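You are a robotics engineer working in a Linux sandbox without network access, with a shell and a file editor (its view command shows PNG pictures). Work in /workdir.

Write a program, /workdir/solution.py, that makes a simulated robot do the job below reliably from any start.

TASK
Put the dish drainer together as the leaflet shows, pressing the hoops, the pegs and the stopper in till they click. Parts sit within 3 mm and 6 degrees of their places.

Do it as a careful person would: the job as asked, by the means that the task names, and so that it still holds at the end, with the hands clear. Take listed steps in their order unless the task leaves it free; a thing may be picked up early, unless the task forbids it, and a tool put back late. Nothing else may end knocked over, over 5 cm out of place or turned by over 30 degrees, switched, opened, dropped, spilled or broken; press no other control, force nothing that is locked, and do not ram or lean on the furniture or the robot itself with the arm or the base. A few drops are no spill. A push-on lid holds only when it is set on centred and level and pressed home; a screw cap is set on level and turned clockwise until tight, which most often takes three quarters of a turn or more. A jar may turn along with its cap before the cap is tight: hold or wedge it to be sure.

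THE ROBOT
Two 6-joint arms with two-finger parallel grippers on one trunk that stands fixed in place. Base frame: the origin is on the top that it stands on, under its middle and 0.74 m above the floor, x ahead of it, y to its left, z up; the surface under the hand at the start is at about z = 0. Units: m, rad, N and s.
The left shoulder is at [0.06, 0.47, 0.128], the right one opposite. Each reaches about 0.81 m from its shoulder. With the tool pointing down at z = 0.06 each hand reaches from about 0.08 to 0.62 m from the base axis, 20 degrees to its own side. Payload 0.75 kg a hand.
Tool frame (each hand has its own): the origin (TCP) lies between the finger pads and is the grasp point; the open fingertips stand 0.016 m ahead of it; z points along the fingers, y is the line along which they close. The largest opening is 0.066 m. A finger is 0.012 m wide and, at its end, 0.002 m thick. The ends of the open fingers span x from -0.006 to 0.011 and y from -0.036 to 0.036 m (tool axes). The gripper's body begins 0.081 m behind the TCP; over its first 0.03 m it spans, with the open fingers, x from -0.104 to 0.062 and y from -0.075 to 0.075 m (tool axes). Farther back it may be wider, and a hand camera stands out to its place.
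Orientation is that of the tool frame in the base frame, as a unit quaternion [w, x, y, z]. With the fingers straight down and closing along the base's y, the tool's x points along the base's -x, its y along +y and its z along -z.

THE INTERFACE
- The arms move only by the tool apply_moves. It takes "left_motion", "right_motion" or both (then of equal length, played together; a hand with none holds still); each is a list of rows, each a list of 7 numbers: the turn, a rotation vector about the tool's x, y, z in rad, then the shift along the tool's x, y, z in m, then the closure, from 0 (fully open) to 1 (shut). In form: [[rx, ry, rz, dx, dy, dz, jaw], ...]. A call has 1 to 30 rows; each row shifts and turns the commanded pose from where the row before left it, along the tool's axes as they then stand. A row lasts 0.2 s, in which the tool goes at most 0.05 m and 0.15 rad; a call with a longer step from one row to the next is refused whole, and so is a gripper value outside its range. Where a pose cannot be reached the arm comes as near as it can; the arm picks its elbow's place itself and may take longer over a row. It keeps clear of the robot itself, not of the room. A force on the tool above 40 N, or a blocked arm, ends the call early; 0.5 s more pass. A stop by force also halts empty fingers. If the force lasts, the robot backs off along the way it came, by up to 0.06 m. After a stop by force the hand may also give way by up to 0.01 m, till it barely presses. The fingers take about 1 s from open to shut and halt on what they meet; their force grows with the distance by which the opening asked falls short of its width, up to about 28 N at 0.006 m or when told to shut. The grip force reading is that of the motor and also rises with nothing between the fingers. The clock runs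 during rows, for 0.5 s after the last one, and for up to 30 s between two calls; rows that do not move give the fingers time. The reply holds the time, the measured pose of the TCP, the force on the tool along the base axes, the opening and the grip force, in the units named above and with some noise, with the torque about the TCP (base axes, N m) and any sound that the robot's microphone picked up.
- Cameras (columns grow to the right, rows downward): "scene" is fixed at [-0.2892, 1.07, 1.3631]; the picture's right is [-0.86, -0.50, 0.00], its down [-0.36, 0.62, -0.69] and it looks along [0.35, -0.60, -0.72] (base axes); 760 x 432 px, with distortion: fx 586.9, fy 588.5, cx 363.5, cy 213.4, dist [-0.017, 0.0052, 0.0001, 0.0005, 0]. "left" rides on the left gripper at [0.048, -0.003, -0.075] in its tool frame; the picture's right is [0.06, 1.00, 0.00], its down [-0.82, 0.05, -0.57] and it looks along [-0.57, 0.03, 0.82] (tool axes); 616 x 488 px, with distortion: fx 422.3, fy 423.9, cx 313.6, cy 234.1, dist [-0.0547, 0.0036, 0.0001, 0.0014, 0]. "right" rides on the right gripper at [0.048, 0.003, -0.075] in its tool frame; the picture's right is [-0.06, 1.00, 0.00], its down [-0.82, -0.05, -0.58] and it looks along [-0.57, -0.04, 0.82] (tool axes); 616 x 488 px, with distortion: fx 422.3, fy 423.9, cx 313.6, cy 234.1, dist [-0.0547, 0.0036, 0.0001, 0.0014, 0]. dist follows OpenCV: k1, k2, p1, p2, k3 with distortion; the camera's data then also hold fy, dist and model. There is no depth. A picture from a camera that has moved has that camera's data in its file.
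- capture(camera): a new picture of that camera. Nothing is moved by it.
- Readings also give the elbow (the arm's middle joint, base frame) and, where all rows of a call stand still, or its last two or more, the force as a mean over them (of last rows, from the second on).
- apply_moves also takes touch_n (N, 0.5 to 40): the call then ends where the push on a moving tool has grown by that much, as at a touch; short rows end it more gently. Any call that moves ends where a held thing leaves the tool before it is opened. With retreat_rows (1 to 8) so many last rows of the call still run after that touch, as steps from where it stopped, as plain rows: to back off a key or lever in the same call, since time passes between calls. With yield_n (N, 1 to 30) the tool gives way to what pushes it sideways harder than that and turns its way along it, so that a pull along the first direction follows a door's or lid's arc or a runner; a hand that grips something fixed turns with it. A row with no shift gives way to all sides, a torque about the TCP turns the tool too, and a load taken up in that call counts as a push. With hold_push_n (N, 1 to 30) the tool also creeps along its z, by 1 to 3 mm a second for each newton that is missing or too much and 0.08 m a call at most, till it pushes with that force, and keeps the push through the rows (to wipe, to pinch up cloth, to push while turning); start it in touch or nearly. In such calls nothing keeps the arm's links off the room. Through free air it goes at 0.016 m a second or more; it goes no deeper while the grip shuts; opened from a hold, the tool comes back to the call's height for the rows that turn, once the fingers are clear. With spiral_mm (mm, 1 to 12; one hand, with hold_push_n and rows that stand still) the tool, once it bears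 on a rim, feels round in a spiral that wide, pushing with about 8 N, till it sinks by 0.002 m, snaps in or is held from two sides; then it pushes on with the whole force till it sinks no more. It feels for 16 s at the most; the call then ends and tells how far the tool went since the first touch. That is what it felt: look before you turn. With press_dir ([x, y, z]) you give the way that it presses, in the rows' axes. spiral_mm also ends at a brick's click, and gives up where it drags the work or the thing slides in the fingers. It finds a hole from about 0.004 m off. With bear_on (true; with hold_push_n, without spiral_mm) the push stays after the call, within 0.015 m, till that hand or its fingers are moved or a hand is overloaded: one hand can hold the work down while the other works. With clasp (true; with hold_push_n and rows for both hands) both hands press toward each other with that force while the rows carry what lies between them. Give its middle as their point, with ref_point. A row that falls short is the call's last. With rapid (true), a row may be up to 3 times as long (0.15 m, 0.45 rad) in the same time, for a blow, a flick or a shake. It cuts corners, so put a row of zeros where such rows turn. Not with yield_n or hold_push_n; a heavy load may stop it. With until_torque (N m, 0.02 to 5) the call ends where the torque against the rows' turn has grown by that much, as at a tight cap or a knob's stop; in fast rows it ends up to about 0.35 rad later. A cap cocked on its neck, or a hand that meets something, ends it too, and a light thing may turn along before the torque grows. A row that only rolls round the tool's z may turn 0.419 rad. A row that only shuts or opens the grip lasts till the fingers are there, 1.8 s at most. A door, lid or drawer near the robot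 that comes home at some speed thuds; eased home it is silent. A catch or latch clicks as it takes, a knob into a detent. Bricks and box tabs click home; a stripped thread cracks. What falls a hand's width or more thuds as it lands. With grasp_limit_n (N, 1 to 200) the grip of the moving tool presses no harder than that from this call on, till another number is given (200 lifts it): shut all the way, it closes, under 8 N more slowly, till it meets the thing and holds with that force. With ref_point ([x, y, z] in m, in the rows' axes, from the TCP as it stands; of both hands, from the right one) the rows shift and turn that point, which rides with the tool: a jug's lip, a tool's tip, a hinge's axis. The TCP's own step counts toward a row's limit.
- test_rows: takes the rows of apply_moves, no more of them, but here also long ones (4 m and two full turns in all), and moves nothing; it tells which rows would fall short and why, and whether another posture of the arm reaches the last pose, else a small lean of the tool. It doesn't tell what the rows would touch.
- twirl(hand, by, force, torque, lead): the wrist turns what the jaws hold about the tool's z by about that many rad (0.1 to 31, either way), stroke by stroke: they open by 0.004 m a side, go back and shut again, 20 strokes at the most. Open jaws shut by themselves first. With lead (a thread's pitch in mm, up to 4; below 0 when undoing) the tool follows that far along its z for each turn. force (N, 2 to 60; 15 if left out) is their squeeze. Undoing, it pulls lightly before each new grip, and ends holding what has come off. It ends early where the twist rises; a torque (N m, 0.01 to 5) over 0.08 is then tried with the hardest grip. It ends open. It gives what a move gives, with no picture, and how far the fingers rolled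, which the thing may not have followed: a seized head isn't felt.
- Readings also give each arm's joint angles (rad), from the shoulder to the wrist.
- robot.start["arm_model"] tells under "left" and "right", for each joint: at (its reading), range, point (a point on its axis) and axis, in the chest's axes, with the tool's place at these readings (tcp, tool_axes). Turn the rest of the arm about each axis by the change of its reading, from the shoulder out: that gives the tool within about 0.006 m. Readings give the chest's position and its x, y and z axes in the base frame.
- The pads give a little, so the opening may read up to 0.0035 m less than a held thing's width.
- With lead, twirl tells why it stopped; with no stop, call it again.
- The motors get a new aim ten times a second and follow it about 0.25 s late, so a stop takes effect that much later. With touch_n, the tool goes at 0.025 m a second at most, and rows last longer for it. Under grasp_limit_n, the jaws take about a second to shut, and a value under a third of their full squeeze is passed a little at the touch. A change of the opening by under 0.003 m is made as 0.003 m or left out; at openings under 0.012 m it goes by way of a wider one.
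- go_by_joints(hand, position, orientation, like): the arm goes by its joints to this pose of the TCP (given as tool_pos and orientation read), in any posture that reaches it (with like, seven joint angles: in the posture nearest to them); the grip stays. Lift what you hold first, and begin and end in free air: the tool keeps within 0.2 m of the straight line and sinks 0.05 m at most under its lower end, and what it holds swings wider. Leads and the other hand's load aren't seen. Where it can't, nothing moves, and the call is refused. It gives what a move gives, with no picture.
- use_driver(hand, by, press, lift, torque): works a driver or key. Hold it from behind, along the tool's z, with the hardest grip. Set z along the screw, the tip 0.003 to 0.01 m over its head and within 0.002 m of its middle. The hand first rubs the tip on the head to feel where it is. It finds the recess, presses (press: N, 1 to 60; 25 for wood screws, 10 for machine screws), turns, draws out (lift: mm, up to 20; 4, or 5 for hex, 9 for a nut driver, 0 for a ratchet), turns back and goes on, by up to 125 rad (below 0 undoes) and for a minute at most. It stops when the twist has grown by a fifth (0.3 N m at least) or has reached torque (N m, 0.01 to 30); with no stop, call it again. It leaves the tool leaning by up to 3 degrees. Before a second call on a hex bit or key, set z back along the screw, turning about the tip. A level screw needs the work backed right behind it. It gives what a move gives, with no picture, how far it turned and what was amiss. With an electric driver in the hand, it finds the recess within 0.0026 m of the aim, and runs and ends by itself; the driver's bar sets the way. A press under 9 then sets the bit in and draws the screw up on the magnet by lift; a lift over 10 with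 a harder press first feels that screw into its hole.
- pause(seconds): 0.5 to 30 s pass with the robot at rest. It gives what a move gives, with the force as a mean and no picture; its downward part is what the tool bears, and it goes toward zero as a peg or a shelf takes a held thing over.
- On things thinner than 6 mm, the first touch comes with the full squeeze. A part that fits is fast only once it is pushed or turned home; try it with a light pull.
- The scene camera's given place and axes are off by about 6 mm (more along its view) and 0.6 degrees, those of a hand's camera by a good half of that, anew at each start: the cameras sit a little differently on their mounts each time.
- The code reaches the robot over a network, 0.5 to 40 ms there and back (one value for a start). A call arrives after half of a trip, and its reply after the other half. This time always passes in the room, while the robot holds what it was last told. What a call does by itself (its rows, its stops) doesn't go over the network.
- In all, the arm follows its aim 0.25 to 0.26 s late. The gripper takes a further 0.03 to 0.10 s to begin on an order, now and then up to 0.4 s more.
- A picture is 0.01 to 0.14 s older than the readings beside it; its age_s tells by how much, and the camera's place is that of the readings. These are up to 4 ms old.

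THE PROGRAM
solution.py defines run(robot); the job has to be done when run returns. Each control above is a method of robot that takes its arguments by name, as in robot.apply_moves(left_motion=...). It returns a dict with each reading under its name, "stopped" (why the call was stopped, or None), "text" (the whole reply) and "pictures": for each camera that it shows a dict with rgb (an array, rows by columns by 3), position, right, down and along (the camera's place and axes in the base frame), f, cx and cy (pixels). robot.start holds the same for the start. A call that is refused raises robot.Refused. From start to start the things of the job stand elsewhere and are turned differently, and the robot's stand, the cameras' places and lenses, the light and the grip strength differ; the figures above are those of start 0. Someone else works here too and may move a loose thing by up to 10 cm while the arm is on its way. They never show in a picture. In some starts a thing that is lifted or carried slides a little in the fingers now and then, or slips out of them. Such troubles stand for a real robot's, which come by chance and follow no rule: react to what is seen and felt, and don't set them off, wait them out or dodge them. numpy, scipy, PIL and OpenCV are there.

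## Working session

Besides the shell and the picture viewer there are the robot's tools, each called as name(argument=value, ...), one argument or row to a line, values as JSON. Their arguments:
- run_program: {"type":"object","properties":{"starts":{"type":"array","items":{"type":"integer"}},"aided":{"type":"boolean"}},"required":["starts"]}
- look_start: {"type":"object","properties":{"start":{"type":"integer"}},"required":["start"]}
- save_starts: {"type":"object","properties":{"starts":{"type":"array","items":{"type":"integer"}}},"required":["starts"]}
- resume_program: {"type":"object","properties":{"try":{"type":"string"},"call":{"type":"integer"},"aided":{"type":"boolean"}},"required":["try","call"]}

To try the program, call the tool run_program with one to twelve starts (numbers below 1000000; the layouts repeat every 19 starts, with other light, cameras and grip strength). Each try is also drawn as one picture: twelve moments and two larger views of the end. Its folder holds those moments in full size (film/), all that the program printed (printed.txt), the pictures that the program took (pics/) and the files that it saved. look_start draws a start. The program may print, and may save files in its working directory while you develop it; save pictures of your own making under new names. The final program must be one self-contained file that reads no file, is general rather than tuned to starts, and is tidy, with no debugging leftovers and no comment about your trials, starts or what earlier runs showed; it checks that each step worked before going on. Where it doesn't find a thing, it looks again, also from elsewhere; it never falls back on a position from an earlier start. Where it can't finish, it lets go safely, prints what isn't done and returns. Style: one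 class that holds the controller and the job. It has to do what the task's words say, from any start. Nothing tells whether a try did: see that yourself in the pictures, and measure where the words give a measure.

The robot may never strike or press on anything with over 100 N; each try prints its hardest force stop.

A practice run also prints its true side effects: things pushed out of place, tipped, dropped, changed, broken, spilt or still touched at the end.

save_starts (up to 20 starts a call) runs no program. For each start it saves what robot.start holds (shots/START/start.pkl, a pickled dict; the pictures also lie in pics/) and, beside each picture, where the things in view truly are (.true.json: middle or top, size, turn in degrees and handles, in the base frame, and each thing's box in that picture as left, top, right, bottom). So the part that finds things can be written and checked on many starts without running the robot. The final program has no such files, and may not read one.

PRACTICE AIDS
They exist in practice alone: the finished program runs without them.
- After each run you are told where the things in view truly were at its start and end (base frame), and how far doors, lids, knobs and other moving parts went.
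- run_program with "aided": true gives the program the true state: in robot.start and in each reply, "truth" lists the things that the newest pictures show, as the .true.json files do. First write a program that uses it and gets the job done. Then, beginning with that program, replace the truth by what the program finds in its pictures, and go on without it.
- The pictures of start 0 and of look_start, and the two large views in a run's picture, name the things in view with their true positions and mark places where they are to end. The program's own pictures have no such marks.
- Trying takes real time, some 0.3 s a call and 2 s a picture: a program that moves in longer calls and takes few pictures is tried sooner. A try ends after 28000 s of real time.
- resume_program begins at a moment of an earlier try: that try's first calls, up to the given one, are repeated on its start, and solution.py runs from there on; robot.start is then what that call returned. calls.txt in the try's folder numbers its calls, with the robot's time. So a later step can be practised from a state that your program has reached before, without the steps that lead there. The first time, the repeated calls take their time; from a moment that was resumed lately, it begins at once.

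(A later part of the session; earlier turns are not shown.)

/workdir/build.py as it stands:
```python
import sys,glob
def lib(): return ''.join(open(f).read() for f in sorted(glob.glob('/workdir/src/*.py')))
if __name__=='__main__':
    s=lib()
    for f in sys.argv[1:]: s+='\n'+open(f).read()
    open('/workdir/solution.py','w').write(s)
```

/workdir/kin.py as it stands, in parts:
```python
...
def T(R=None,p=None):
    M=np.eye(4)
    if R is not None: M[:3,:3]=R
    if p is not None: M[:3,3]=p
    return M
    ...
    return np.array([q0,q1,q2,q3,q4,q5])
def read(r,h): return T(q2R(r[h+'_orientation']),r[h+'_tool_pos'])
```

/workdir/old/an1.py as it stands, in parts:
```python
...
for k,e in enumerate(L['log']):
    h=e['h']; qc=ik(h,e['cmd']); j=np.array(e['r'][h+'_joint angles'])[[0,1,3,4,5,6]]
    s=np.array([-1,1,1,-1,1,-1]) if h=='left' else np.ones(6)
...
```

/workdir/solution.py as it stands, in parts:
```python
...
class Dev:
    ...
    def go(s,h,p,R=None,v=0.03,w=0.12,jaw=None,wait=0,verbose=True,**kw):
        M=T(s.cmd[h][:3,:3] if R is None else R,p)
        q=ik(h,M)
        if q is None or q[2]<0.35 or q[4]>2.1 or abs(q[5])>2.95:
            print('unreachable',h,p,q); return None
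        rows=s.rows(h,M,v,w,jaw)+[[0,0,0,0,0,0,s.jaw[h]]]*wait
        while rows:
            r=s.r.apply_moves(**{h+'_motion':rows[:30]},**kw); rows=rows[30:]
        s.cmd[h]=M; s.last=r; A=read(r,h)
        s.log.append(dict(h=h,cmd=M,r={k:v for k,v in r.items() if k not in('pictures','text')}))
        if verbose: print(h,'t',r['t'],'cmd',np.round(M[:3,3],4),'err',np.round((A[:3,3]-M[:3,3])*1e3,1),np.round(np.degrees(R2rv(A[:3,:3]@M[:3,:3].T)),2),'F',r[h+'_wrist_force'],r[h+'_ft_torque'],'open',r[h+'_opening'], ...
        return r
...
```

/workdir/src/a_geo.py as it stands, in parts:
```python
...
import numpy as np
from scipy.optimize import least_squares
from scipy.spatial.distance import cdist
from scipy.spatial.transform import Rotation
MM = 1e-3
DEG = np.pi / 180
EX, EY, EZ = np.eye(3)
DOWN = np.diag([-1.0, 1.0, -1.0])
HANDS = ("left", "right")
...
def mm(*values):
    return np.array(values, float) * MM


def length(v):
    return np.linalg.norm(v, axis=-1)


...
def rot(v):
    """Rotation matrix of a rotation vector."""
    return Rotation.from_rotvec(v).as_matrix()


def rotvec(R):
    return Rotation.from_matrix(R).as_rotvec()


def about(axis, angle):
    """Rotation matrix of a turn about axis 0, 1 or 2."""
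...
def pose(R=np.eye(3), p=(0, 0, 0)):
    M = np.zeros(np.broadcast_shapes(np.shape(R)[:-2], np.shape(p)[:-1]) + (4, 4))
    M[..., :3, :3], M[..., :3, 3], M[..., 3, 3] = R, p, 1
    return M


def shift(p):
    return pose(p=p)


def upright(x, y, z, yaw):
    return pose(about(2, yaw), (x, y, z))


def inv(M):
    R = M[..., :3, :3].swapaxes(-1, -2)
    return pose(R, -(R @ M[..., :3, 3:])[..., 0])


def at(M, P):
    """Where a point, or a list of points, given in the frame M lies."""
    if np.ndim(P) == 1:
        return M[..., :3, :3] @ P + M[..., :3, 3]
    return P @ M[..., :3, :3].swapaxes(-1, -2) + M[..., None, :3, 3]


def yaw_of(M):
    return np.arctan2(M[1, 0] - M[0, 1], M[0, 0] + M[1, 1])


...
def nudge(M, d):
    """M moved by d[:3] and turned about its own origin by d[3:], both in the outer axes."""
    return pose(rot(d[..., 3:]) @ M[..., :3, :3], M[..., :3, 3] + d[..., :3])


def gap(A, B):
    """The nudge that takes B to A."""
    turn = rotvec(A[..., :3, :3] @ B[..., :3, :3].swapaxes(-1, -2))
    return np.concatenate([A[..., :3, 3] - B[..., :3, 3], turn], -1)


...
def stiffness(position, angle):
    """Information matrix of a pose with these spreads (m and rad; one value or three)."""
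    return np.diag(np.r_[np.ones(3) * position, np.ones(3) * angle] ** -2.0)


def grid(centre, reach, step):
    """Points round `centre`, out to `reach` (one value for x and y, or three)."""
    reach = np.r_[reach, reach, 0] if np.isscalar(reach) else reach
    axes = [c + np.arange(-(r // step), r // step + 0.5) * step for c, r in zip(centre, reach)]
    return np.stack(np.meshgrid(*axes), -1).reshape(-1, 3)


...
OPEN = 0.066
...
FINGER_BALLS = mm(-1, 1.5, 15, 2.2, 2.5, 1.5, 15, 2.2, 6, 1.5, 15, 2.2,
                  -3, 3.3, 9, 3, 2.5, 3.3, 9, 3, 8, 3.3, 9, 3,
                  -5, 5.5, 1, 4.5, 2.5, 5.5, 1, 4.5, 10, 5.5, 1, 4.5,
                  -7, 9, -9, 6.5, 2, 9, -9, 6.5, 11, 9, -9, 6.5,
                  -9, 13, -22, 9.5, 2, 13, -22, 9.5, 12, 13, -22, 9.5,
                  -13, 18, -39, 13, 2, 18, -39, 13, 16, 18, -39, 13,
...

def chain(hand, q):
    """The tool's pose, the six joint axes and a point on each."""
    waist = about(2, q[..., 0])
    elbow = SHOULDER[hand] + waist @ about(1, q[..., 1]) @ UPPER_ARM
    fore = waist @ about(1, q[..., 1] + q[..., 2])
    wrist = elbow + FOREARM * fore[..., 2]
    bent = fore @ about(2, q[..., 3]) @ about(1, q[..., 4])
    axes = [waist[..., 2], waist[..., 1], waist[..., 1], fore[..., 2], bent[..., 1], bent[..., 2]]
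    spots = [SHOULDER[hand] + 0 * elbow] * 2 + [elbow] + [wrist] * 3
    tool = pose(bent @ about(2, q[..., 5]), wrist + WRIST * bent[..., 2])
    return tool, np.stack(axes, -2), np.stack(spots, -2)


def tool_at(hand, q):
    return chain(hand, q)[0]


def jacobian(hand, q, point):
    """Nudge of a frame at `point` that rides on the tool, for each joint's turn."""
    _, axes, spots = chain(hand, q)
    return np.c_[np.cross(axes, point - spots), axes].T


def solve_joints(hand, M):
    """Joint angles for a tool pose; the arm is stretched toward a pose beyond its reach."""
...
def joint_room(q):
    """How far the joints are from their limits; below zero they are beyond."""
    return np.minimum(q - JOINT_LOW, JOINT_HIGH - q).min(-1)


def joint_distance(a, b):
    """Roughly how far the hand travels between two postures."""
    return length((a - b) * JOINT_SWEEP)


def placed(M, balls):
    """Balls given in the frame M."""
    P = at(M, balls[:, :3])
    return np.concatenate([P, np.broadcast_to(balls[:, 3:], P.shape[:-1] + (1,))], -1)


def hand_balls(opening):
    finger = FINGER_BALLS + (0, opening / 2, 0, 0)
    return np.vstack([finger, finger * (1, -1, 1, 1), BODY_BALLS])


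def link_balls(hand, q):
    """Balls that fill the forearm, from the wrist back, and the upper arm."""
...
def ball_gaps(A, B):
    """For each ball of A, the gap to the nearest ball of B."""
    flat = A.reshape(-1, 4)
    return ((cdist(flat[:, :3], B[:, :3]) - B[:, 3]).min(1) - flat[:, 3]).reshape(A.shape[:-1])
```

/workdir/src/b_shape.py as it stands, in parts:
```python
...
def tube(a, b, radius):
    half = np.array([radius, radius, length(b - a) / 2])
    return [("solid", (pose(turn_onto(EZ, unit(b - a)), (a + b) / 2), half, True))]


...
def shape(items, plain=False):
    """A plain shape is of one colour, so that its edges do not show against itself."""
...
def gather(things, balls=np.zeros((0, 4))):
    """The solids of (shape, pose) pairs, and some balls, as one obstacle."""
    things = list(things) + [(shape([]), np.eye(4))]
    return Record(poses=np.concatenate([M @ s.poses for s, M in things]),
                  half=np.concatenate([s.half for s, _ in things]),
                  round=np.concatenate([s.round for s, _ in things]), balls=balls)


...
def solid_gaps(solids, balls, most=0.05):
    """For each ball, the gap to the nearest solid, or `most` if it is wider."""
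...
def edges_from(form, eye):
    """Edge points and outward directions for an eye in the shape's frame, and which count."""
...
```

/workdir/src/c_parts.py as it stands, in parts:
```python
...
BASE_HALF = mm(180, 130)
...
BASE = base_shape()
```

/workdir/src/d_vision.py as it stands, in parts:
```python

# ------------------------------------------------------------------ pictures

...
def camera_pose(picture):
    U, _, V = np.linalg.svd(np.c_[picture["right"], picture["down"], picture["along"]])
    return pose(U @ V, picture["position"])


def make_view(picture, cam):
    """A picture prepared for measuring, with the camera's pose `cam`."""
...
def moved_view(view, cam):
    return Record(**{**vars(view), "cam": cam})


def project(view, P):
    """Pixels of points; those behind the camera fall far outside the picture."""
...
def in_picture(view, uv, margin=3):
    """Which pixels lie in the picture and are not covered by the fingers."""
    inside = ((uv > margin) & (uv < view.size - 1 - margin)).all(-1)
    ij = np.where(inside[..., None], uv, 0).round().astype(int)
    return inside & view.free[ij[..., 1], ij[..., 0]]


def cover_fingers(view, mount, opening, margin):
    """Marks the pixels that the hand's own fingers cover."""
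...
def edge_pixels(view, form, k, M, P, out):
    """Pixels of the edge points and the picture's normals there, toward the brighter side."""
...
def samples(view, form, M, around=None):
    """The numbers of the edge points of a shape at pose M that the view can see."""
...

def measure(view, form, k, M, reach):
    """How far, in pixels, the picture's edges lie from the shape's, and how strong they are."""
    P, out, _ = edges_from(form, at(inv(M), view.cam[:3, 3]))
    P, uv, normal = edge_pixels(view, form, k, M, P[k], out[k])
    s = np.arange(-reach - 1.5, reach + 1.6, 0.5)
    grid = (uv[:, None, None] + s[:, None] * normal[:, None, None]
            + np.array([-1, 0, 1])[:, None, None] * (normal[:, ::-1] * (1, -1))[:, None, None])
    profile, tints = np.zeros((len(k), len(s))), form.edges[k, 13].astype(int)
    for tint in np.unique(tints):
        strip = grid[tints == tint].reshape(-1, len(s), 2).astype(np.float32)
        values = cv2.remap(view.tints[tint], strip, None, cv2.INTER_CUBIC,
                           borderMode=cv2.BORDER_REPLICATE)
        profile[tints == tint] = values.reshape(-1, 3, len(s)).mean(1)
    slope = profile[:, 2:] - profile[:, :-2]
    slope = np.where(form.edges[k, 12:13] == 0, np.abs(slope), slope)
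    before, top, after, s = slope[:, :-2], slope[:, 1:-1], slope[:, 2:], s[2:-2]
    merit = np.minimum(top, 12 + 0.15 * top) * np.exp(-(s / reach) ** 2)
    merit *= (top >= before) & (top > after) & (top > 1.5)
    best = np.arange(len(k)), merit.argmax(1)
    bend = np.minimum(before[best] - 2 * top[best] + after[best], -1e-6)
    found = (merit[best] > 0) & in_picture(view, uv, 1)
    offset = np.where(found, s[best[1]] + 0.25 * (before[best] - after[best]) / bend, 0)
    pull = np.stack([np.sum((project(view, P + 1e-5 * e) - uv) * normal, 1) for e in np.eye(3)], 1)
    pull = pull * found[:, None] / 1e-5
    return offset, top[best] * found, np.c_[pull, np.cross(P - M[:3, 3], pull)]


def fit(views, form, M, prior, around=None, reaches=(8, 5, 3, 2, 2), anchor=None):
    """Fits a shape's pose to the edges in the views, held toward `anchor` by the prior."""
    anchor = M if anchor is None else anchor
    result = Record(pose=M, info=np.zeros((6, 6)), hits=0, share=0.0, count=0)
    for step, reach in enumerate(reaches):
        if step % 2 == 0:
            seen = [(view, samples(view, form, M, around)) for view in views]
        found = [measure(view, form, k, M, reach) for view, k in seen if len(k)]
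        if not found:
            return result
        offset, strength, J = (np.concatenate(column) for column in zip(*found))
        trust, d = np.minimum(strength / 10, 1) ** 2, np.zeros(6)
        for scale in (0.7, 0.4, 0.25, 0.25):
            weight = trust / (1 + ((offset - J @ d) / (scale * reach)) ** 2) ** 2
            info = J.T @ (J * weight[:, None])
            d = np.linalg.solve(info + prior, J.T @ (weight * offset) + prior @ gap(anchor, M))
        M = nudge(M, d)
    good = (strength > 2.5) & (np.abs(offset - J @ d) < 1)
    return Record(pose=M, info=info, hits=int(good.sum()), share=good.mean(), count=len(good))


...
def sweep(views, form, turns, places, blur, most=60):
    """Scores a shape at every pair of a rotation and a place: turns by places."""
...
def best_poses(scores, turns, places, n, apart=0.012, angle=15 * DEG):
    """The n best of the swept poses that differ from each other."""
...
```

```bash
cd /workdir && python3 - <<'E'
s=open('src/d_vision.py').read()
s=s.replace('''def measure(view, form, k, M, reach):
    """How far, in pixels, the picture's edges lie from the shape's, and how strong they are."""
    P, out, _ = edges_from(form, at(inv(M), view.cam[:3, 3]))
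    P, uv, normal = edge_pixels(view, form, k, M, P[k], out[k])
''','''def expect(view, form, k, M):
    """Pixels and normals of some edge points, and how they move as the shape is nudged."""
    P, out, _ = edges_from(form, at(inv(M), view.cam[:3, 3]))
    P, uv, normal = edge_pixels(view, form, k, M, P[k], out[k])
    pull = np.sum((project(view, P + 1e-5 * np.eye(3)[:, None]) - uv) * normal, 2).T / 1e-5
    return uv, normal, np.c_[pull, np.cross(P - M[:3, 3], pull)]


def measure(view, form, k, M, reach):
    """How far, in pixels, the picture's edges lie from the shape's, and how strong they are."""
    uv, normal, J = expect(view, form, k, M)
''')
s=s.replace('''    pull = np.stack([np.sum((project(view, P + 1e-5 * e) - uv) * normal, 1) for e in np.eye(3)], 1)
    pull = pull * found[:, None] / 1e-5
    return offset, top[best] * found, np.c_[pull, np.cross(P - M[:3, 3], pull)]
''','''    return offset, top[best] * found, J * found[:, None]
''')
s=s.replace("hits=0, share=0.0, count=0)","hits=0, share=0.0, merit=0.0)")
s=s.replace("    return Record(pose=M, info=info, hits=int(good.sum()), share=good.mean(), count=len(good))",
"    return Record(pose=M, info=info, hits=int(good.sum()), share=good.mean(),\n                  merit=good.sum() * good.mean() ** 2)")
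s+='''

def search(views, form, turns, places, blur, prior, around=None, tries=5, most=60):
    """The best fit of a shape that starts from one of these rotations and places."""
    scores = sweep(views, form, turns, places, blur, most)
    reaches = (1.5 * blur + 1, 1.5 * blur + 1, blur + 2, blur + 1, 4, 3, 2, 2)
    return max((fit(views, form, M, prior, around, reaches)
                for M in best_poses(scores, turns, places, tries)), key=lambda found: found.merit)
'''
open('src/d_vision.py','w').write(s)
E
cat > src/f_job.py <<'E'


# ------------------------------------------------------------------ the job

# Where a joint comes to rest, from its command, after moving up and after moving down.
LAG = np.array([[-3, -10, -8, -3, -3, -4], [3, 24, 12, 3, 7, 4]]) * 1e-3
HOME = {"left": np.array([-0.7, -0.45, 1.75, 0, 1.84, 0]),
        "right": np.array([0.7, -0.45, 1.75, 0, 1.84, 0])}
JOINT_SPREAD = np.array([0.6, 0.6, 0.8, 2.5, 2.5, 2.5]) * DEG
MOUNT_SPREAD = np.r_[mm(3.5, 3.5, 3.5), np.full(3, 0.35 * DEG)]


class Setback(Exception):
    """A step did not work out and may be tried again."""


class Job:
    """Controls the two arms and puts the drainer together."""

    def __init__(self, robot):
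        self.robot = robot
        self.random = np.random.default_rng(1)
        self.arms = self.left, self.right = [self.new_arm(hand) for hand in HANDS]
        self.left.other, self.right.other = self.right, self.left
        self.fixtures = {"robot": (STAND, np.eye(4)), "unseen": (UNSEEN, np.eye(4))}
        self.base = None
        self.parts = []
        self.take_readings(robot.start)

    def new_arm(self, hand):
        picture = self.robot.start["pictures"][hand]
        mount = inv(read_tool(self.robot.start, hand)) @ camera_pose(picture)
        return Record(hand=hand, offsets=np.zeros(6), lag=LAG.copy(), aim=None, closure=0.0,
                      given_mount=mount, mount=mount, view=make_view(picture, mount), held=None)

    # -------------------------------------------------------------- moving

    def take_readings(self, reply):
        self.reply = reply
        for arm in self.arms:
            arm.q = solve_joints(arm.hand, read_tool(reply, arm.hand)) + arm.offsets
            arm.tool = tool_at(arm.hand, arm.q)
            arm.opening = max(reply[arm.hand + "_opening"], 0.0)
            if arm.held:
                arm.held.pose = arm.tool @ arm.held.in_hand

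    def regain_aim(self, arm):
        """Gives the arm an absolute command, so that it is known where the next rows start."""
        aim = arm.q - arm.offsets - arm.lag.mean(0)
        M = tool_at(arm.hand, aim)
        self.take_readings(self.robot.go_by_joints(
            hand=arm.hand, position=M[:3, 3].tolist(),
            orientation=np.roll(Rotation.from_matrix(M[:3, :3]).as_quat(), 1).tolist(),
            like=self.reply[arm.hand + "_joint angles"]))
        arm.aim = aim

    def send(self, arm, aims, **options):
        """Commands a run of joint angles, one row each."""
        aims = np.vstack([arm.aim, aims])
        jumps = gap(tool_at(arm.hand, aims[1:]), tool_at(arm.hand, aims[:-1]))
        splits = np.maximum(length(jumps[:, :3]) / 0.046, length(jumps[:, 3:]) / 0.14) // 1 + 1
        aims = np.vstack([aims[0]] + [np.linspace(a, b, int(n) + 1)[1:]
                                      for a, b, n in zip(aims, aims[1:], splits)])
        poses = tool_at(arm.hand, aims)
        steps = inv(poses[:-1]) @ poses[1:]
        rows = np.c_[rotvec(steps[:, :3, :3]), steps[:, :3, 3], np.full(len(steps), arm.closure)]
        for first in range(0, len(rows), 30):
            self.take_readings(self.robot.apply_moves(
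                **{arm.hand + "_motion": rows[first:first + 30].tolist()}, **options))
            arm.aim = aims[min(first + 30, len(rows))]
            if self.reply["stopped"]:
                raise Setback(f"the {arm.hand} arm was stopped: {self.reply['stopped']}")

    def follow(self, arm, path, learning=0.5, dwell=1):
        """Leads the joints through these true angles, making up for their friction."""
        lag = np.clip(arm.q - arm.offsets - arm.aim, arm.lag[0] - 0.01, arm.lag[1] + 0.01)
        anchor, way, aims = arm.q, np.zeros(6), []
        for q in path:
            moved = np.abs(q - anchor) > 0.8e-3
            way, anchor = np.where(moved, q - anchor, way), np.where(moved, q, anchor)
            lag = np.where(way > 0, arm.lag[0], np.where(way < 0, arm.lag[1], lag))
            aims.append(q - arm.offsets - lag)
        self.send(arm, aims + aims[-1:] * dwell)
        lag = np.clip(arm.q - arm.offsets - arm.aim, 2 * LAG[0] - 0.006, 2 * LAG[1] + 0.006)
        arm.lag += learning * np.array([way > 0, way < 0]) * (lag - arm.lag)
        arm.lag.sort(axis=0)

    def line(self, arm, M, pace=0.008, **options):
        """Moves the tool straight to a pose, `pace` at a row."""
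        d = gap(M, arm.tool)
        n = int(max(length(d[:3]), 0.15 * length(d[3:])) / pace) + 1
        path = solve_joints(arm.hand, nudge(arm.tool, np.outer(np.arange(1, n + 1) / n, d)))
        if joint_room(path).min() < -0.07:
            raise Setback(f"the {arm.hand} arm cannot reach along its way")
        self.follow(arm, path, **options)

    def settle(self, arm, M, point, within=mm(0.4, 0.4, 1.5), tries=5):
        """Trims the joints until `point`, which rides on the tool, is where pose M has it."""
        for _ in range(tries):
            spot = at(arm.tool, point)
            error = gap(M @ shift(point), arm.tool @ shift(point))
            scale = np.r_[within, np.full(3, 0.6 * DEG)]
            if np.abs(error / scale).max() < 1:
                return
            J = jacobian(arm.hand, arm.q, spot) / scale[:, None]
            effort = np.diag(np.array([15, 5, 4, 20, 20, 30]) ** -2.0) * 1e6
            step = np.linalg.solve(J.T @ J + 0.3 * effort, J.T @ (error / scale))
            self.follow(arm, [arm.q + step], learning=0.8)

    def set_jaws(self, arm, width, **options):
        arm.closure = float(np.clip(1 - width / OPEN, 0, 1))
        self.send(arm, [arm.aim], **options)

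    # -------------------------------------------------------------- keeping clear

    def balls_of(self, arm, q=None, opening=None):
        q = arm.q if q is None else q
        hand = hand_balls(arm.opening if opening is None else opening)
        return np.concatenate([placed(tool_at(arm.hand, q), hand), link_balls(arm.hand, q)], -2)

    def surroundings(self, arm=None, without=(), with_other=True):
        """All that an arm has to keep clear of, or that hides things from its camera."""
        things = list(self.fixtures.values())
        if self.base is not None and "base" not in without:
            things.append((BASE, self.base))
        things += [(part.kind.form, part.pose) for part in self.parts
                   if not any(part is skipped for skipped in without)]
        if arm is None or not with_other:
            return gather(things)
        return gather(things, self.balls_of(arm.other))

    def clearance(self, arm, Q, around, opening=None, load=None):
        """For each posture, the gap between the arm, with the balls `load` in its hand, and
        the surroundings."""
        balls = self.balls_of(arm, Q, opening)
        body, forearm = balls[:, 2 * len(FINGER_BALLS):-14], balls[:, -10:-4]
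        own = length(body[:, :, None, :3] - forearm[:, None, :, :3]) - body[:, :, None, 3]
        if load is not None:
            balls = np.concatenate([balls, placed(tool_at(arm.hand, Q), load)], 1)
        gaps = solid_gaps(around, balls).min(1)
        if len(around.balls):
            gaps = np.minimum(gaps, ball_gaps(balls, around.balls).min(1))
        return np.where(own.min((1, 2)) > 0.03, gaps, -0.1)

    def load_of(self, arm):
        return placed(arm.held.in_hand, arm.held.kind.balls) if arm.held else None

    def stations(self, arm, q):
        """Postures that draw the hand up or back from q."""
        M = tool_at(arm.hand, q)
        ways = [EZ * d for d in (0.03, 0.07, 0.12, 0.18)] + [-M[:3, 2] * d for d in (0.04, 0.1)]
        leaned = q + np.outer((0.15, 0.3, 0.5), (0, -1, 0.3, 0, 0.7, 0))
        return np.vstack([solve_joints(arm.hand, shift(ways) @ M), leaned])

    def route(self, arm, goal, around):
        """A way through free air to a posture, as a list of postures, or None."""
        load, ends = self.load_of(arm), np.array([arm.q, goal])
        homes = HOME[arm.hand] + np.outer((arm.q[5], goal[5]), np.eye(6)[5])
        nodes = np.vstack([self.stations(arm, arm.q), self.stations(arm, goal), homes])
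        scattered = (ends[self.random.integers(2, size=150)] + (0, -0.25, 0, 0, 0, 0)
                     + self.random.normal(size=(150, 6)) * (0.3, 0.2, 0.3, 0.4, 0.4, 0.6))
        nodes = np.vstack([nodes[joint_room(nodes) > 0], scattered[joint_room(scattered) > 0][:14]])
        nodes = np.vstack([ends, nodes[self.clearance(arm, nodes, around, load=load) > 0.006]])
        room, tested = self.clearance(arm, ends, around, load=load), {}

        def leeway(i, j):
            if (i, j) not in tested:
                n = int(joint_distance(nodes[i], nodes[j]) / 0.014) + 3
                Q = np.linspace(nodes[i], nodes[j], n)
                gaps = self.clearance(arm, Q, around, load=load)
                near = np.min(room - 1.5 * MM + 0.15 * joint_distance(Q[:, None], ends), 1)
                tested[i, j] = tested[j, i] = np.min(gaps, where=gaps < near, initial=1.0)
            return tested[i, j]

        for margin in (0.022, 0.012, 0.006):
            cost = joint_distance(nodes[:, None], nodes) + 0.02
            for _ in range(60):
                way = cheapest_way(cost)
                blocked = next((leg for leg in zip(way, way[1:]) if leeway(*leg) < margin), None)
                if blocked is None:
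                    return nodes[way]
                cost[blocked] = cost[blocked[::-1]] = 100
                if cost[way[:-1], way[1:]].min() == 100 and len(tested) > 2 * len(nodes):
                    break
        return None

    def travel(self, arm, goal):
        """Goes to a posture, slowly where it is tight; the other arm makes way if it must."""
        around = self.surroundings(arm, [arm.held])
        way = None
        if ball_gaps(self.balls_of(arm, goal), around.balls).min() > 0:
            way = self.route(arm, goal, around)
        if way is None:
            if joint_distance(arm.other.q, HOME[arm.other.hand]) < 0.05:
                raise Setback(f"there is no free way for the {arm.hand} arm")
            self.travel(arm.other, HOME[arm.other.hand])
            return self.travel(arm, goal)
        Q = np.vstack([way[0]] + [np.linspace(a, b, int(joint_distance(a, b) / 0.006) + 2)[1:]
                                  for a, b in zip(way, way[1:])])
        gaps = minimum_filter1d(self.clearance(arm, Q, around, load=self.load_of(arm)), 9)
        steps = gap(tool_at(arm.hand, Q[1:]), tool_at(arm.hand, Q[:-1]))
        sweep_length = np.maximum(length(steps[:, :3]), 0.22 * length(steps[:, 3:]))
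        sweep_length = np.maximum(sweep_length, 0.7 * joint_distance(Q[1:], Q[:-1]))
        clock = np.r_[0, np.cumsum(sweep_length / np.clip(0.7 * gaps[1:], 0.006, 0.028) + 1e-6)]
        ticks = np.linspace(0, clock[-1], int(clock[-1]) + 2)[1:]
        ticks = np.r_[ticks[:-1], ticks[-1] - 0.35 * ticks[0], ticks[-1] - 0.1 * ticks[0], ticks[-1]]
        self.follow(arm, np.stack([np.interp(ticks, clock, joint) for joint in Q.T], 1), 0.3)

    # -------------------------------------------------------------- looking

    def look(self, arm):
        picture = self.robot.capture(camera=arm.hand)["pictures"][arm.hand]
        given = camera_pose(picture)
        q = solve_joints(arm.hand, given @ inv(arm.given_mount))
        arm.view = view = make_view(picture, tool_at(arm.hand, q + arm.offsets) @ arm.mount)
        view.given, view.given_mount = given, inv(read_tool(self.reply, arm.hand)) @ given
        cover_fingers(view, arm.mount, arm.opening, 5)
        return view

    def viewpoints(self, arm, target, around, distance, slant, most, margin=0.02, n=3000):
        """Clear postures from which the camera looks at `target`, within these ranges of
        distance and of angle from straight down."""
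        target = target + np.zeros((n, 3))
        draw = self.random.uniform
        back = (about(2, draw(-np.pi, np.pi, n))
                @ about(1, np.arccos(draw(*np.cos(slant[::-1]), n))))
        R = back @ DOWN @ about(2, draw(-np.pi, np.pi, n)) @ about(0, -(12 if arm.opening > 0.04 else 19) * DEG)
        cams = pose(R, target + back[:, :, 2] * draw(*distance, (n, 1)))
        Q = solve_joints(arm.hand, cams @ inv(arm.mount))
        Q = Q[(joint_room(Q) > 0.06) & (np.abs(Q[:, 3]) < 1.7)]
        Q = Q[np.argsort(joint_distance(Q, arm.q) + draw(0, 0.5, len(Q)))[:4 * most]]
        if not len(Q):
            return Q
        return Q[self.clearance(arm, Q, around, load=self.load_of(arm)) > margin][:most]

    # -------------------------------------------------------------- learning the arms' errors

    def calibration_misfit(self, x, sights):
        """What joint offsets, camera mounts and a base pose x leave unexplained of the sights."""
        misfit = [x[:24] / np.tile(np.r_[JOINT_SPREAD, MOUNT_SPREAD], 2), x[27:] / (0.7 * MM)]
        for arm, errors in zip(self.arms, x[:24].reshape(2, 12)):
            own = [sight for sight in sights if sight.arm is arm]
            if own:
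                given, base, spot = (np.array([vars(sight)[key] for sight in own])
                                     for key in ("given", "base", "spot"))
                q = solve_joints(arm.hand, given @ inv(arm.given_mount)) + errors[:6]
                seen = tool_at(arm.hand, q) @ nudge(arm.given_mount, errors[6:]) @ base
                d = gap(seen @ shift(spot), upright(*x[[24, 25, 27, 26]]) @ shift(spot))
                misfit.append((d / np.repeat((0.35 * MM, 0.1 * DEG), 3)).ravel())
        return np.concatenate(misfit)

    def sight_base(self, arm, unknown=False):
        """Looks at the base and tells where it lies in the camera's frame, or gives None."""
        view = self.look(arm)
        if unknown:
            turns = about(2, np.arange(0, 360, 5) * DEG)
            places = grid((0.32, 0.03, 0), (0.18, 0.15, 0), 0.009)
        else:
            turns = about(2, yaw_of(self.base) + np.arange(-10, 11, 2.5) * DEG)
            places = grid(self.base[:3, 3], 0.05, 0.005)
        found = search([view], BASE, turns, places, 8, stiffness(mm(30, 30, 15), 0.06),
                       tries=8 if unknown else 4, most=120)
        if found.hits < 170 or found.share < 0.62:
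            return None
        spot = BASE.edges[samples(view, BASE, found.pose), :3].mean(0)
        return Record(arm=arm, given=view.given, mount=view.given_mount, spot=spot,
                      base=inv(view.cam) @ found.pose, pose=found.pose)

    def telling_posture(self, arm, x, sights):
        """The posture whose sight of the base would tell most about the arm's errors."""
        targets = at(self.base, self.random.uniform(-1, 1, (3000, 3)) * mm(90, 50, 0))
        Q = self.viewpoints(arm, targets, self.surroundings(arm, with_other=False), (0.17, 0.34),
                            (0, 50 * DEG), 80, 0.04)
        cams = tool_at(arm.hand, Q) @ arm.mount
        shown = [in_picture(arm.view, project(moved_view(arm.view, cam),
                                              at(self.base, BASE.edges[:, :3]))) for cam in cams]
        keep = np.mean(shown, 1) > min(0.36, np.median(np.mean(shown, 1)))
        planned = [Record(arm=arm, given=tool_at(arm.hand, q - arm.offsets) @ arm.given_mount,
                          base=inv(cam) @ self.base, spot=np.zeros(3))
                   for q, cam in zip(Q[keep], cams[keep])]
        known, new = (approx_fprime(x, self.calibration_misfit, 1e-6, group)
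                      for group in (sights, planned))
        gain = [np.linalg.slogdet(known.T @ known + J.T @ J)[1]
                for J in new[25:].reshape(-1, 6, len(x))]
        return Q[keep][np.argmax(gain - 1.5 * joint_distance(Q[keep], arm.q))]

    def calibrate(self):
        """Finds the base, and from many sights of it the errors of the joints and cameras."""
        sights, x = [], np.zeros(28)
        for arm in self.arms:
            self.travel(arm.other, HOME[arm.other.hand])
            lost = True
            for _ in range(18):
                if lost:
                    Q = self.viewpoints(arm, (0.32, 0.03, 0), self.surroundings(arm), (0.36, 0.44),
                                        (0, 35 * DEG), 1, 0.04)
                    self.travel(arm, Q[0])
                else:
                    self.travel(arm, self.telling_posture(arm, x, sights))
                sight = self.sight_base(arm, lost and not sights)
                lost = sight is None
                if lost:
                    continue
                if not sights:
                    x[24:27] = *sight.pose[:2, 3], yaw_of(sight.pose)
                sights.append(sight)
                own = np.array([s.mount for s in sights if s.arm is arm])
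                arm.given_mount = nudge(own[0], gap(own, own[0]).mean(0))
                solution = least_squares(self.calibration_misfit, x, args=(sights,), x_scale=0.01,
                                         loss="soft_l1", f_scale=2)
                x = solution.x
                for each, errors in zip(self.arms, x[:24].reshape(2, 12)):
                    each.offsets, each.mount = errors[:6], nudge(each.given_mount, errors[6:])
                self.base = upright(*x[[24, 25, 27, 26]])
                self.fixtures["unseen"] = unseen_beside(self.base), np.eye(4)
                self.take_readings(self.reply)
                self.note("calibrate", arm.hand, len(own), x, solution.fun)
                if len(own) >= 9:
                    break

    def note(self, *what):
        pass
E
cat >> src/c_parts.py <<'E'
STAND = shape(box(mm(-300, -900, -100), mm(900, 900, 0)) + tube(mm(0, 0, 0), mm(0, 0, 900), 50 * MM)
              + tube(mm(60, 470, 0), mm(60, 470, 25), 120 * MM)
              + tube(mm(60, 470, 0), mm(60, 470, 160), 70 * MM)
              + tube(mm(60, -470, 0), mm(60, -470, 25), 120 * MM)
              + tube(mm(60, -470, 0), mm(60, -470, 160), 70 * MM))
UNSEEN = shape(box(mm(120, -550, 0), mm(700, 550, 135)) + box(mm(520, -350, 0), mm(800, 350, 300)))


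def unseen_beside(base):
    """The space round the base that may be taken up before it has been looked at."""
    corners = at(base, np.array([(x, y, 0) for x in (-1, 1) for y in (-1, 1)]) * np.r_[BASE_HALF, 0])
    (_, right, _), (far, left, _) = corners.min(0), corners.max(0) + 0.015
    return shape(box(np.array([0.12, left, 0]), mm(700, 550, 135))
                 + box(mm(120, -550, 0), np.array([0.7, right - 0.015, 0.125]))
                 + box(np.array([far, -0.35, 0]), mm(800, 350, 135))
                 + box(np.array([far + 0.06, -0.35, 0]), mm(800, 350, 300)))
E
python3 - <<'E'
s=open('/workdir/src/a_geo.py').read()
s=s.replace('from scipy.optimize import least_squares\n','from scipy.ndimage import minimum_filter1d\nfrom scipy.optimize import approx_fprime, least_squares\nfrom scipy.sparse.csgraph import dijkstra\n')
s=s.replace('''def chain(hand, q):''','''def read_tool(reply, hand):
    quaternion = np.roll(reply[hand + "_orientation"], -1)
    return pose(Rotation.from_quat(quaternion).as_matrix(), reply[hand + "_tool_pos"])


def chain(hand, q):''')
s+='''

def cheapest_way(cost):
    """The nodes on the cheapest way from node 0 to node 1."""
    before, way = dijkstra(cost, indices=1, return_predecessors=True)[1], [0]
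    while way[-1] != 1:
        way.append(int(before[way[-1]]))
    return way
'''
open('/workdir/src/a_geo.py','w').write(s)
E
mkdir -p dev && cat > dev/rec.py <<'E'

import pickle, time, traceback
np.set_printoptions(precision=2, suppress=True, linewidth=200)
class Rec:
    def __init__(s, robot):
        s.robot=robot; s.start=robot.start; s.Refused=robot.Refused; s.log=[]; s.n=0
    def __getattr__(s, name):
        def call(**kw):
            r=getattr(s.robot,name)(**kw); s.n+=1
            s.log.append((name,kw,{k:v for k,v in r.items() if k!='pictures' or name=='capture'})); return r
        return call
def extra(r): return [l for l in r['text'].split('\n') if l and not l.startswith(('t:','left','right','chest'))]
class Dev(Job):
    def __init__(s, robot):
        s.views=[]; s.tag=''; s.moves=[]; s.t0=time.time(); super().__init__(robot)
    def look(s, arm):
        v=super().look(arm); s.views.append(dict(n=s.robot.n,hand=arm.hand,cam=v.cam,mount=arm.mount,opening=arm.opening,tag=s.tag,tools=[a.tool for a in s.arms],openings=[a.opening for a in s.arms],base=s.base)); return v
    def send(s, arm, aims, **o):
        q0=arm.q
        try: super().send(arm,aims,**o)
        finally:
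            s.moves.append((s.robot.n,arm.hand,q0-arm.offsets,arm.q-arm.offsets,arm.aim,np.array(aims),s.tag))
            if extra(s.reply): print('   #',s.robot.n,extra(s.reply))
    def note(s,*w):
        if w[0]=='calibrate':
            x=w[3]; k=12*(w[1]=='right')
            print('cal',s.robot.n,w[1],w[2],'off',x[k:k+6]/DEG,'mount',x[k+6:k+9]/MM,x[k+9:k+12]/DEG,'base',x[[24,25,27]]/MM,round(x[26]/DEG,2),'rms %.2f'%w[4][25:].std(),'%.0fs'%(time.time()-s.t0))
        else: print(s.robot.n,'%.0fs'%(time.time()-s.t0),*w)
    def dump(s):
        pickle.dump(dict(start=s.robot.start,log=s.robot.log,views=s.views,moves=s.moves,base=s.base,cal={a.hand:(a.offsets,a.mount,a.given_mount) for a in s.arms}),open('log.pkl','wb'))
def run(robot):
    job=Dev(Rec(robot))
    try: exp(job)
    except Exception: traceback.print_exc(file=__import__('sys').stdout)
    finally: job.dump()
E
cat > dev/e1.py <<'E'
def exp(job):
    for arm in job.arms: job.regain_aim(arm); print(job.reply['text'])
    job.calibrate()
    L,R=job.arms
    for arm,c,tag in ((R,(0.34,-0.27,0.03),'tray'),(L,(0.36,0.36,0.05),'rack')):
        job.tag=tag
        for i in range(16):
            tg=np.array(c)+job.random.uniform(-1,1,3)*((0.08,0.06,0) if tag=='tray' else (.12,.02,0))
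            Q=job.viewpoints(arm,tg,job.surroundings(arm),(0.3,0.4) if i<3 else (0.17,0.28),(0,40*DEG) if i<3 else (10*DEG,65*DEG),20,0.02)
            if not len(Q): continue
            job.travel(arm,Q[job.random.integers(len(Q))]); job.look(arm)
        job.tag='leaflet'
        for i in range(3):
            Q=job.viewpoints(arm,(0.62,0.15 if arm is L else -0.1,0.08),job.surroundings(arm),(0.35,0.5),(30*DEG,70*DEG),20,0.02)
            job.travel(arm,Q[job.random.integers(len(Q))]); job.look(arm)
        job.tag='settle'
        for i in range(6):
            p=np.array([job.random.uniform(.25,.4),job.random.uniform(.03,.12)*(1 if arm is L else -1),0.14])+job.base[:3,3]*[0,1,0]*.5
            M=pose(about(2,job.random.uniform(-1,1))@DOWN,p)
            q=solve_joints(arm.hand,shift(EZ*.04)@M)
            if joint_room(q)<0.05: continue
            job.travel(arm,q); pt=mm(0,0,90); f=lambda M:gap(arm.tool@shift(pt),M@shift(pt))*np.r_[1e3,1e3,1e3,57,57,57]
            print('travel',f(shift(EZ*.04)@M)); job.line(arm,M); print(' line',f(M))
            for k in range(4):
                n=job.robot.n; job.settle(arm,M,pt,tries=1)
                if n==job.robot.n: break
                print('  settle',f(M),arm.lag.ravel()*1e3)
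            for k in range(3):
                M=shift(-EZ*.005)@M; job.line(arm,M,0.003); print('   down',f(M))
        job.travel(arm,HOME[arm.hand])
E
cat > mock.py <<'E'
from off import *
class MockRobot:
    Refused=RuntimeError
    def __init__(s,k):
        s.start=pickle.load(open(f'shots/{k}/start.pkl','rb')); s.M={h:read_tool(s.start,h) for h in HANDS}; s.o={h:OPEN for h in HANDS}; s.n=0; s.rows=0
    def reply(s):
        r=dict(stopped=None,text='',t=0); s.n+=1
        for h in HANDS:
            r[h+'_tool_pos']=s.M[h][:3,3]; r[h+'_orientation']=np.roll(Rotation.from_matrix(s.M[h][:3,:3]).as_quat(),1); r[h+'_opening']=s.o[h]; r[h+'_joint angles']=[0]*7
        return r
    def go_by_joints(s,hand,position,orientation,like=None):
        s.M[hand]=pose(Rotation.from_quat(np.roll(orientation,-1)).as_matrix(),position); return s.reply()
    def apply_moves(s,left_motion=(),right_motion=(),**kw):
        for h,rows in zip(HANDS,(left_motion,right_motion)):
            for r in rows:
                assert length(np.array(r[:3]))<=.15 and length(np.array(r[3:6]))<=.05
                s.M[h]=s.M[h]@pose(rot(r[:3]),r[3:6]); s.o[h]=OPEN*(1-r[6]); s.rows+=1
        return s.reply()
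    def capture(s,camera):
        p=dict(s.start['pictures'][camera]); C=s.M[camera]@inv(read_tool(s.start,camera))@camera_pose(p)
        p.update(position=C[:3,3],right=C[:3,0],down=C[:3,1],along=C[:3,2]); s.n+=1; return dict(pictures={camera:p})
E
cat > t4.py <<'E'
from mock import *
exec(open('dev/rec.py').read()); exec(open('dev/e1.py').read())
LAG*=0
k=int(sys.argv[1]); T=[t for t in pickle.load(open('truth19.pkl','rb'))[k] if 'base' in t['name']][0]; B=upright(*T['centre'][:2],0,T['yaw']*DEG)
class M(Dev):
    def sight_base(s,arm,unknown=False):
        v=s.look(arm); print('   shown',len(samples(v,BASE,B)),arm.q,arm.tool[:3,3]); return Record(arm=arm,given=v.given,mount=v.given_mount,spot=np.zeros(3),base=inv(v.given)@B,pose=B)
job=M(Rec(MockRobot(k))); print(tool_at('left',HOME['left'])); exp(job); print(job.robot.robot.rows,job.robot.n,time.time()-job.t0)
E
python3 t4.py 0 | cut -c1-150 | head -70
```

```text
[[-0.76  0.64  0.    0.22]
 [ 0.64  0.76 -0.    0.33]
 [-0.    0.   -1.    0.3 ]
 [ 0.    0.    0.    1.  ]]


   shown 684 [-0.92  0.09  1.19 -0.26  1.78 -0.63] [0.26 0.13 0.31]
cal 5 left 1 off [0. 0. 0. 0. 0. 0.] mount [0. 0. 0.] [0. 0. 0.] base [387.  67.   0.] -94.0 rms 0.00 0s
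   shown 563 [-1.23  0.27  1.43  0.68  1.11  1.89] [0.33 0.03 0.21]
cal 7 left 2 off [0. 0. 0. 0. 0. 0.] mount [0. 0. 0.] [0. 0. 0.] base [387.  67.   0.] -94.0 rms 0.00 0s
   shown 420 [-0.55  0.21  1.69 -0.54  0.99  2.15] [0.41 0.15 0.14]
cal 9 left 3 off [0. 0. 0. 0. 0. 0.] mount [0. 0. 0.] [0. 0. 0.] base [387.  67.   0.] -94.0 rms 0.00 0s
   shown 332 [-0.79  0.04  2.08 -0.53  0.44 -0.47] [0.34 0.12 0.11]
cal 11 left 4 off [0. 0. 0. 0. 0. 0.] mount [0. 0. 0.] [0. 0. 0.] base [387.  67.   0.] -94.0 rms 0.00 0s
   shown 521 [-0.33  0.11  1.79 -0.86  1.06 -1.85] [0.43 0.21 0.18]
cal 13 left 5 off [0. 0. 0. 0. 0. 0.] mount [0. 0. 0.] [0. 0. 0.] base [387.  67.   0.] -94.0 rms 0.00 1s
   shown 634 [-0.43  0.01  1.97 -1.05  0.82 -2.33] [0.4  0.17 0.19]
cal 15 left 6 off [0. 0. 0. 0. 0. 0.] mount [0. 0. 0.] [0. 0. 0.] base [387.  67.   0.] -94.0 rms 0.00 1s
   shown 572 [-1.36 -0.15  1.99  0.43  1.07 -2.05] [0.2  0.14 0.17]
cal 17 left 7 off [0. 0. 0. 0. 0. 0.] mount [0. 0. 0.] [0. 0. 0.] base [387.  67.   0.] -94.0 rms 0.00 1s
   shown 622 [-1.68  0.09  2.25  1.47  1.2   1.17] [0.21 0.11 0.15]
cal 20 left 8 off [0. 0. 0. 0. 0. 0.] mount [0. 0. 0.] [0. 0. 0.] base [387.  67.   0.] -94.0 rms 0.00 1s
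   shown 387 [-1.61  0.13  2.21  1.53  1.04  0.5 ] [0.22 0.08 0.13]
cal 22 left 9 off [0. 0. 0. 0. 0. 0.] mount [0. 0. 0.] [0. 0. 0.] base [387.  67.   0.] -94.0 rms 0.00 1s
   shown 744 [ 0.73 -0.12  1.64  0.58  1.38  0.75] [ 0.26 -0.14  0.29]
cal 25 right 1 off [0. 0. 0. 0. 0. 0.] mount [0. 0. 0.] [0. 0. 0.] base [387.  67.   0.] -94.0 rms 0.00 1s
   shown 590 [ 1.31  0.31  1.36 -0.71  1.35 -1.37] [ 0.31 -0.04  0.21]
cal 27 right 2 off [0. 0. 0. 0. 0. 0.] mount [0. 0. 0.] [0. 0. 0.] base [387.  67.   0.] -94.0 rms 0.00 1s
   shown 566 [ 1.39  0.2   1.76 -0.63  0.73  2.39] [ 0.22 -0.    0.14]
cal 30 right 3 off [0. 0. 0. 0. 0. 0.] mount [0. 0. 0.] [0. 0. 0.] base [387.  67.   0.] -94.0 rms 0.00 1s
   shown 502 [ 1.23  0.24  1.64 -0.57  0.76 -0.62] [ 0.3  -0.01  0.16]
cal 32 right 4 off [0. 0. 0. 0. 0. 0.] mount [0. 0. 0.] [0. 0. 0.] base [387.  67.   0.] -94.0 rms 0.00 1s
   shown 567 [0.68 0.23 1.65 0.77 0.71 2.24] [ 0.41 -0.07  0.18]
cal 35 right 5 off [0. 0. 0. 0. 0. 0.] mount [0. 0. 0.] [0. 0. 0.] base [387.  67.   0.] -94.0 rms 0.00 1s
   shown 592 [0.56 0.27 1.58 0.87 0.9  2.51] [ 0.44 -0.09  0.19]
cal 37 right 6 off [0. 0. 0. 0. 0. 0.] mount [0. 0. 0.] [0. 0. 0.] base [387.  67.   0.] -94.0 rms 0.00 2s
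   shown 424 [ 0.63 -0.2   2.19  1.09  0.7   1.25] [ 0.31 -0.15  0.19]
cal 39 right 7 off [0. 0. 0. 0. 0. 0.] mount [0. 0. 0.] [0. 0. 0.] base [387.  67.   0.] -94.0 rms 0.00 2s
   shown 583 [1.   0.27 1.48 0.02 0.94 0.05] [ 0.34 -0.03  0.17]
cal 41 right 8 off [0. 0. 0. 0. 0. 0.] mount [0. 0. 0.] [0. 0. 0.] base [387.  67.   0.] -94.0 rms 0.00 2s
   shown 416 [ 1.4   0.3   1.5  -0.8   1.22 -1.72] [ 0.28 -0.02  0.19]
cal 43 right 9 off [0. 0. 0. 0. 0. 0.] mount [0. 0. 0.] [0. 0. 0.] base [387.  67.   0.] -94.0 rms 0.00 2s
travel [-0. -0. -0. -0.  0. -0.]
 line [ 0.  0. -0.  0. -0. -0.]
   down [-0. -0. -0. -0.  0.  0.]
   down [ 0.  0. -0. -0.  0.  0.]
   down [-0. -0. -0. -0.  0.  0.]
travel [-0.  0. -0. -0.  0. -0.]
 line [-0.  0.  0.  0. -0. -0.]
   down [ 0.  0.  0. -0.  0.  0.]
   down [-0. -0. -0. -0.  0. -0.]
   down [-0. -0. -0. -0.  0. -0.]
travel [-0. -0.  0. -0.  0. -0.]
 line [-0. -0. -0. -0.  0. -0.]
   down [ 0.  0. -0. -0.  0.  0.]
   down [ 0. -0.  0. -0.  0. -0.]
   down [ 0. -0. -0.  0. -0. -0.]
travel [-0. -0.  0.  0. -0. -0.]
 line [-0. -0. -0. -0.  0.  0.]
   down [ 0.  0.  0.  0. -0.  0.]
   down [-0. -0. -0. -0.  0.  0.]
   down [-0. -0. -0. -0.  0. -0.]
travel [ 0. -0.  0.  0. -0. -0.]
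 line [-0.  0. -0. -0.  0. -0.]
   down [ 0.  0. -0. -0.  0.  0.]
   down [ 0. -0. -0. -0.  0. -0.]
   down [-0.  0. -0. -0.  0.  0.]
travel [-0.  0.  0.  0. -0.  0.]
 line [-0. -0. -0. -0.  0.  0.]
   down [-0. -0. -0. -0.  0. -0.]
```

```bash
cd /workdir && python3 build.py dev/rec.py dev/e1.py
```

```text
(no output)
```

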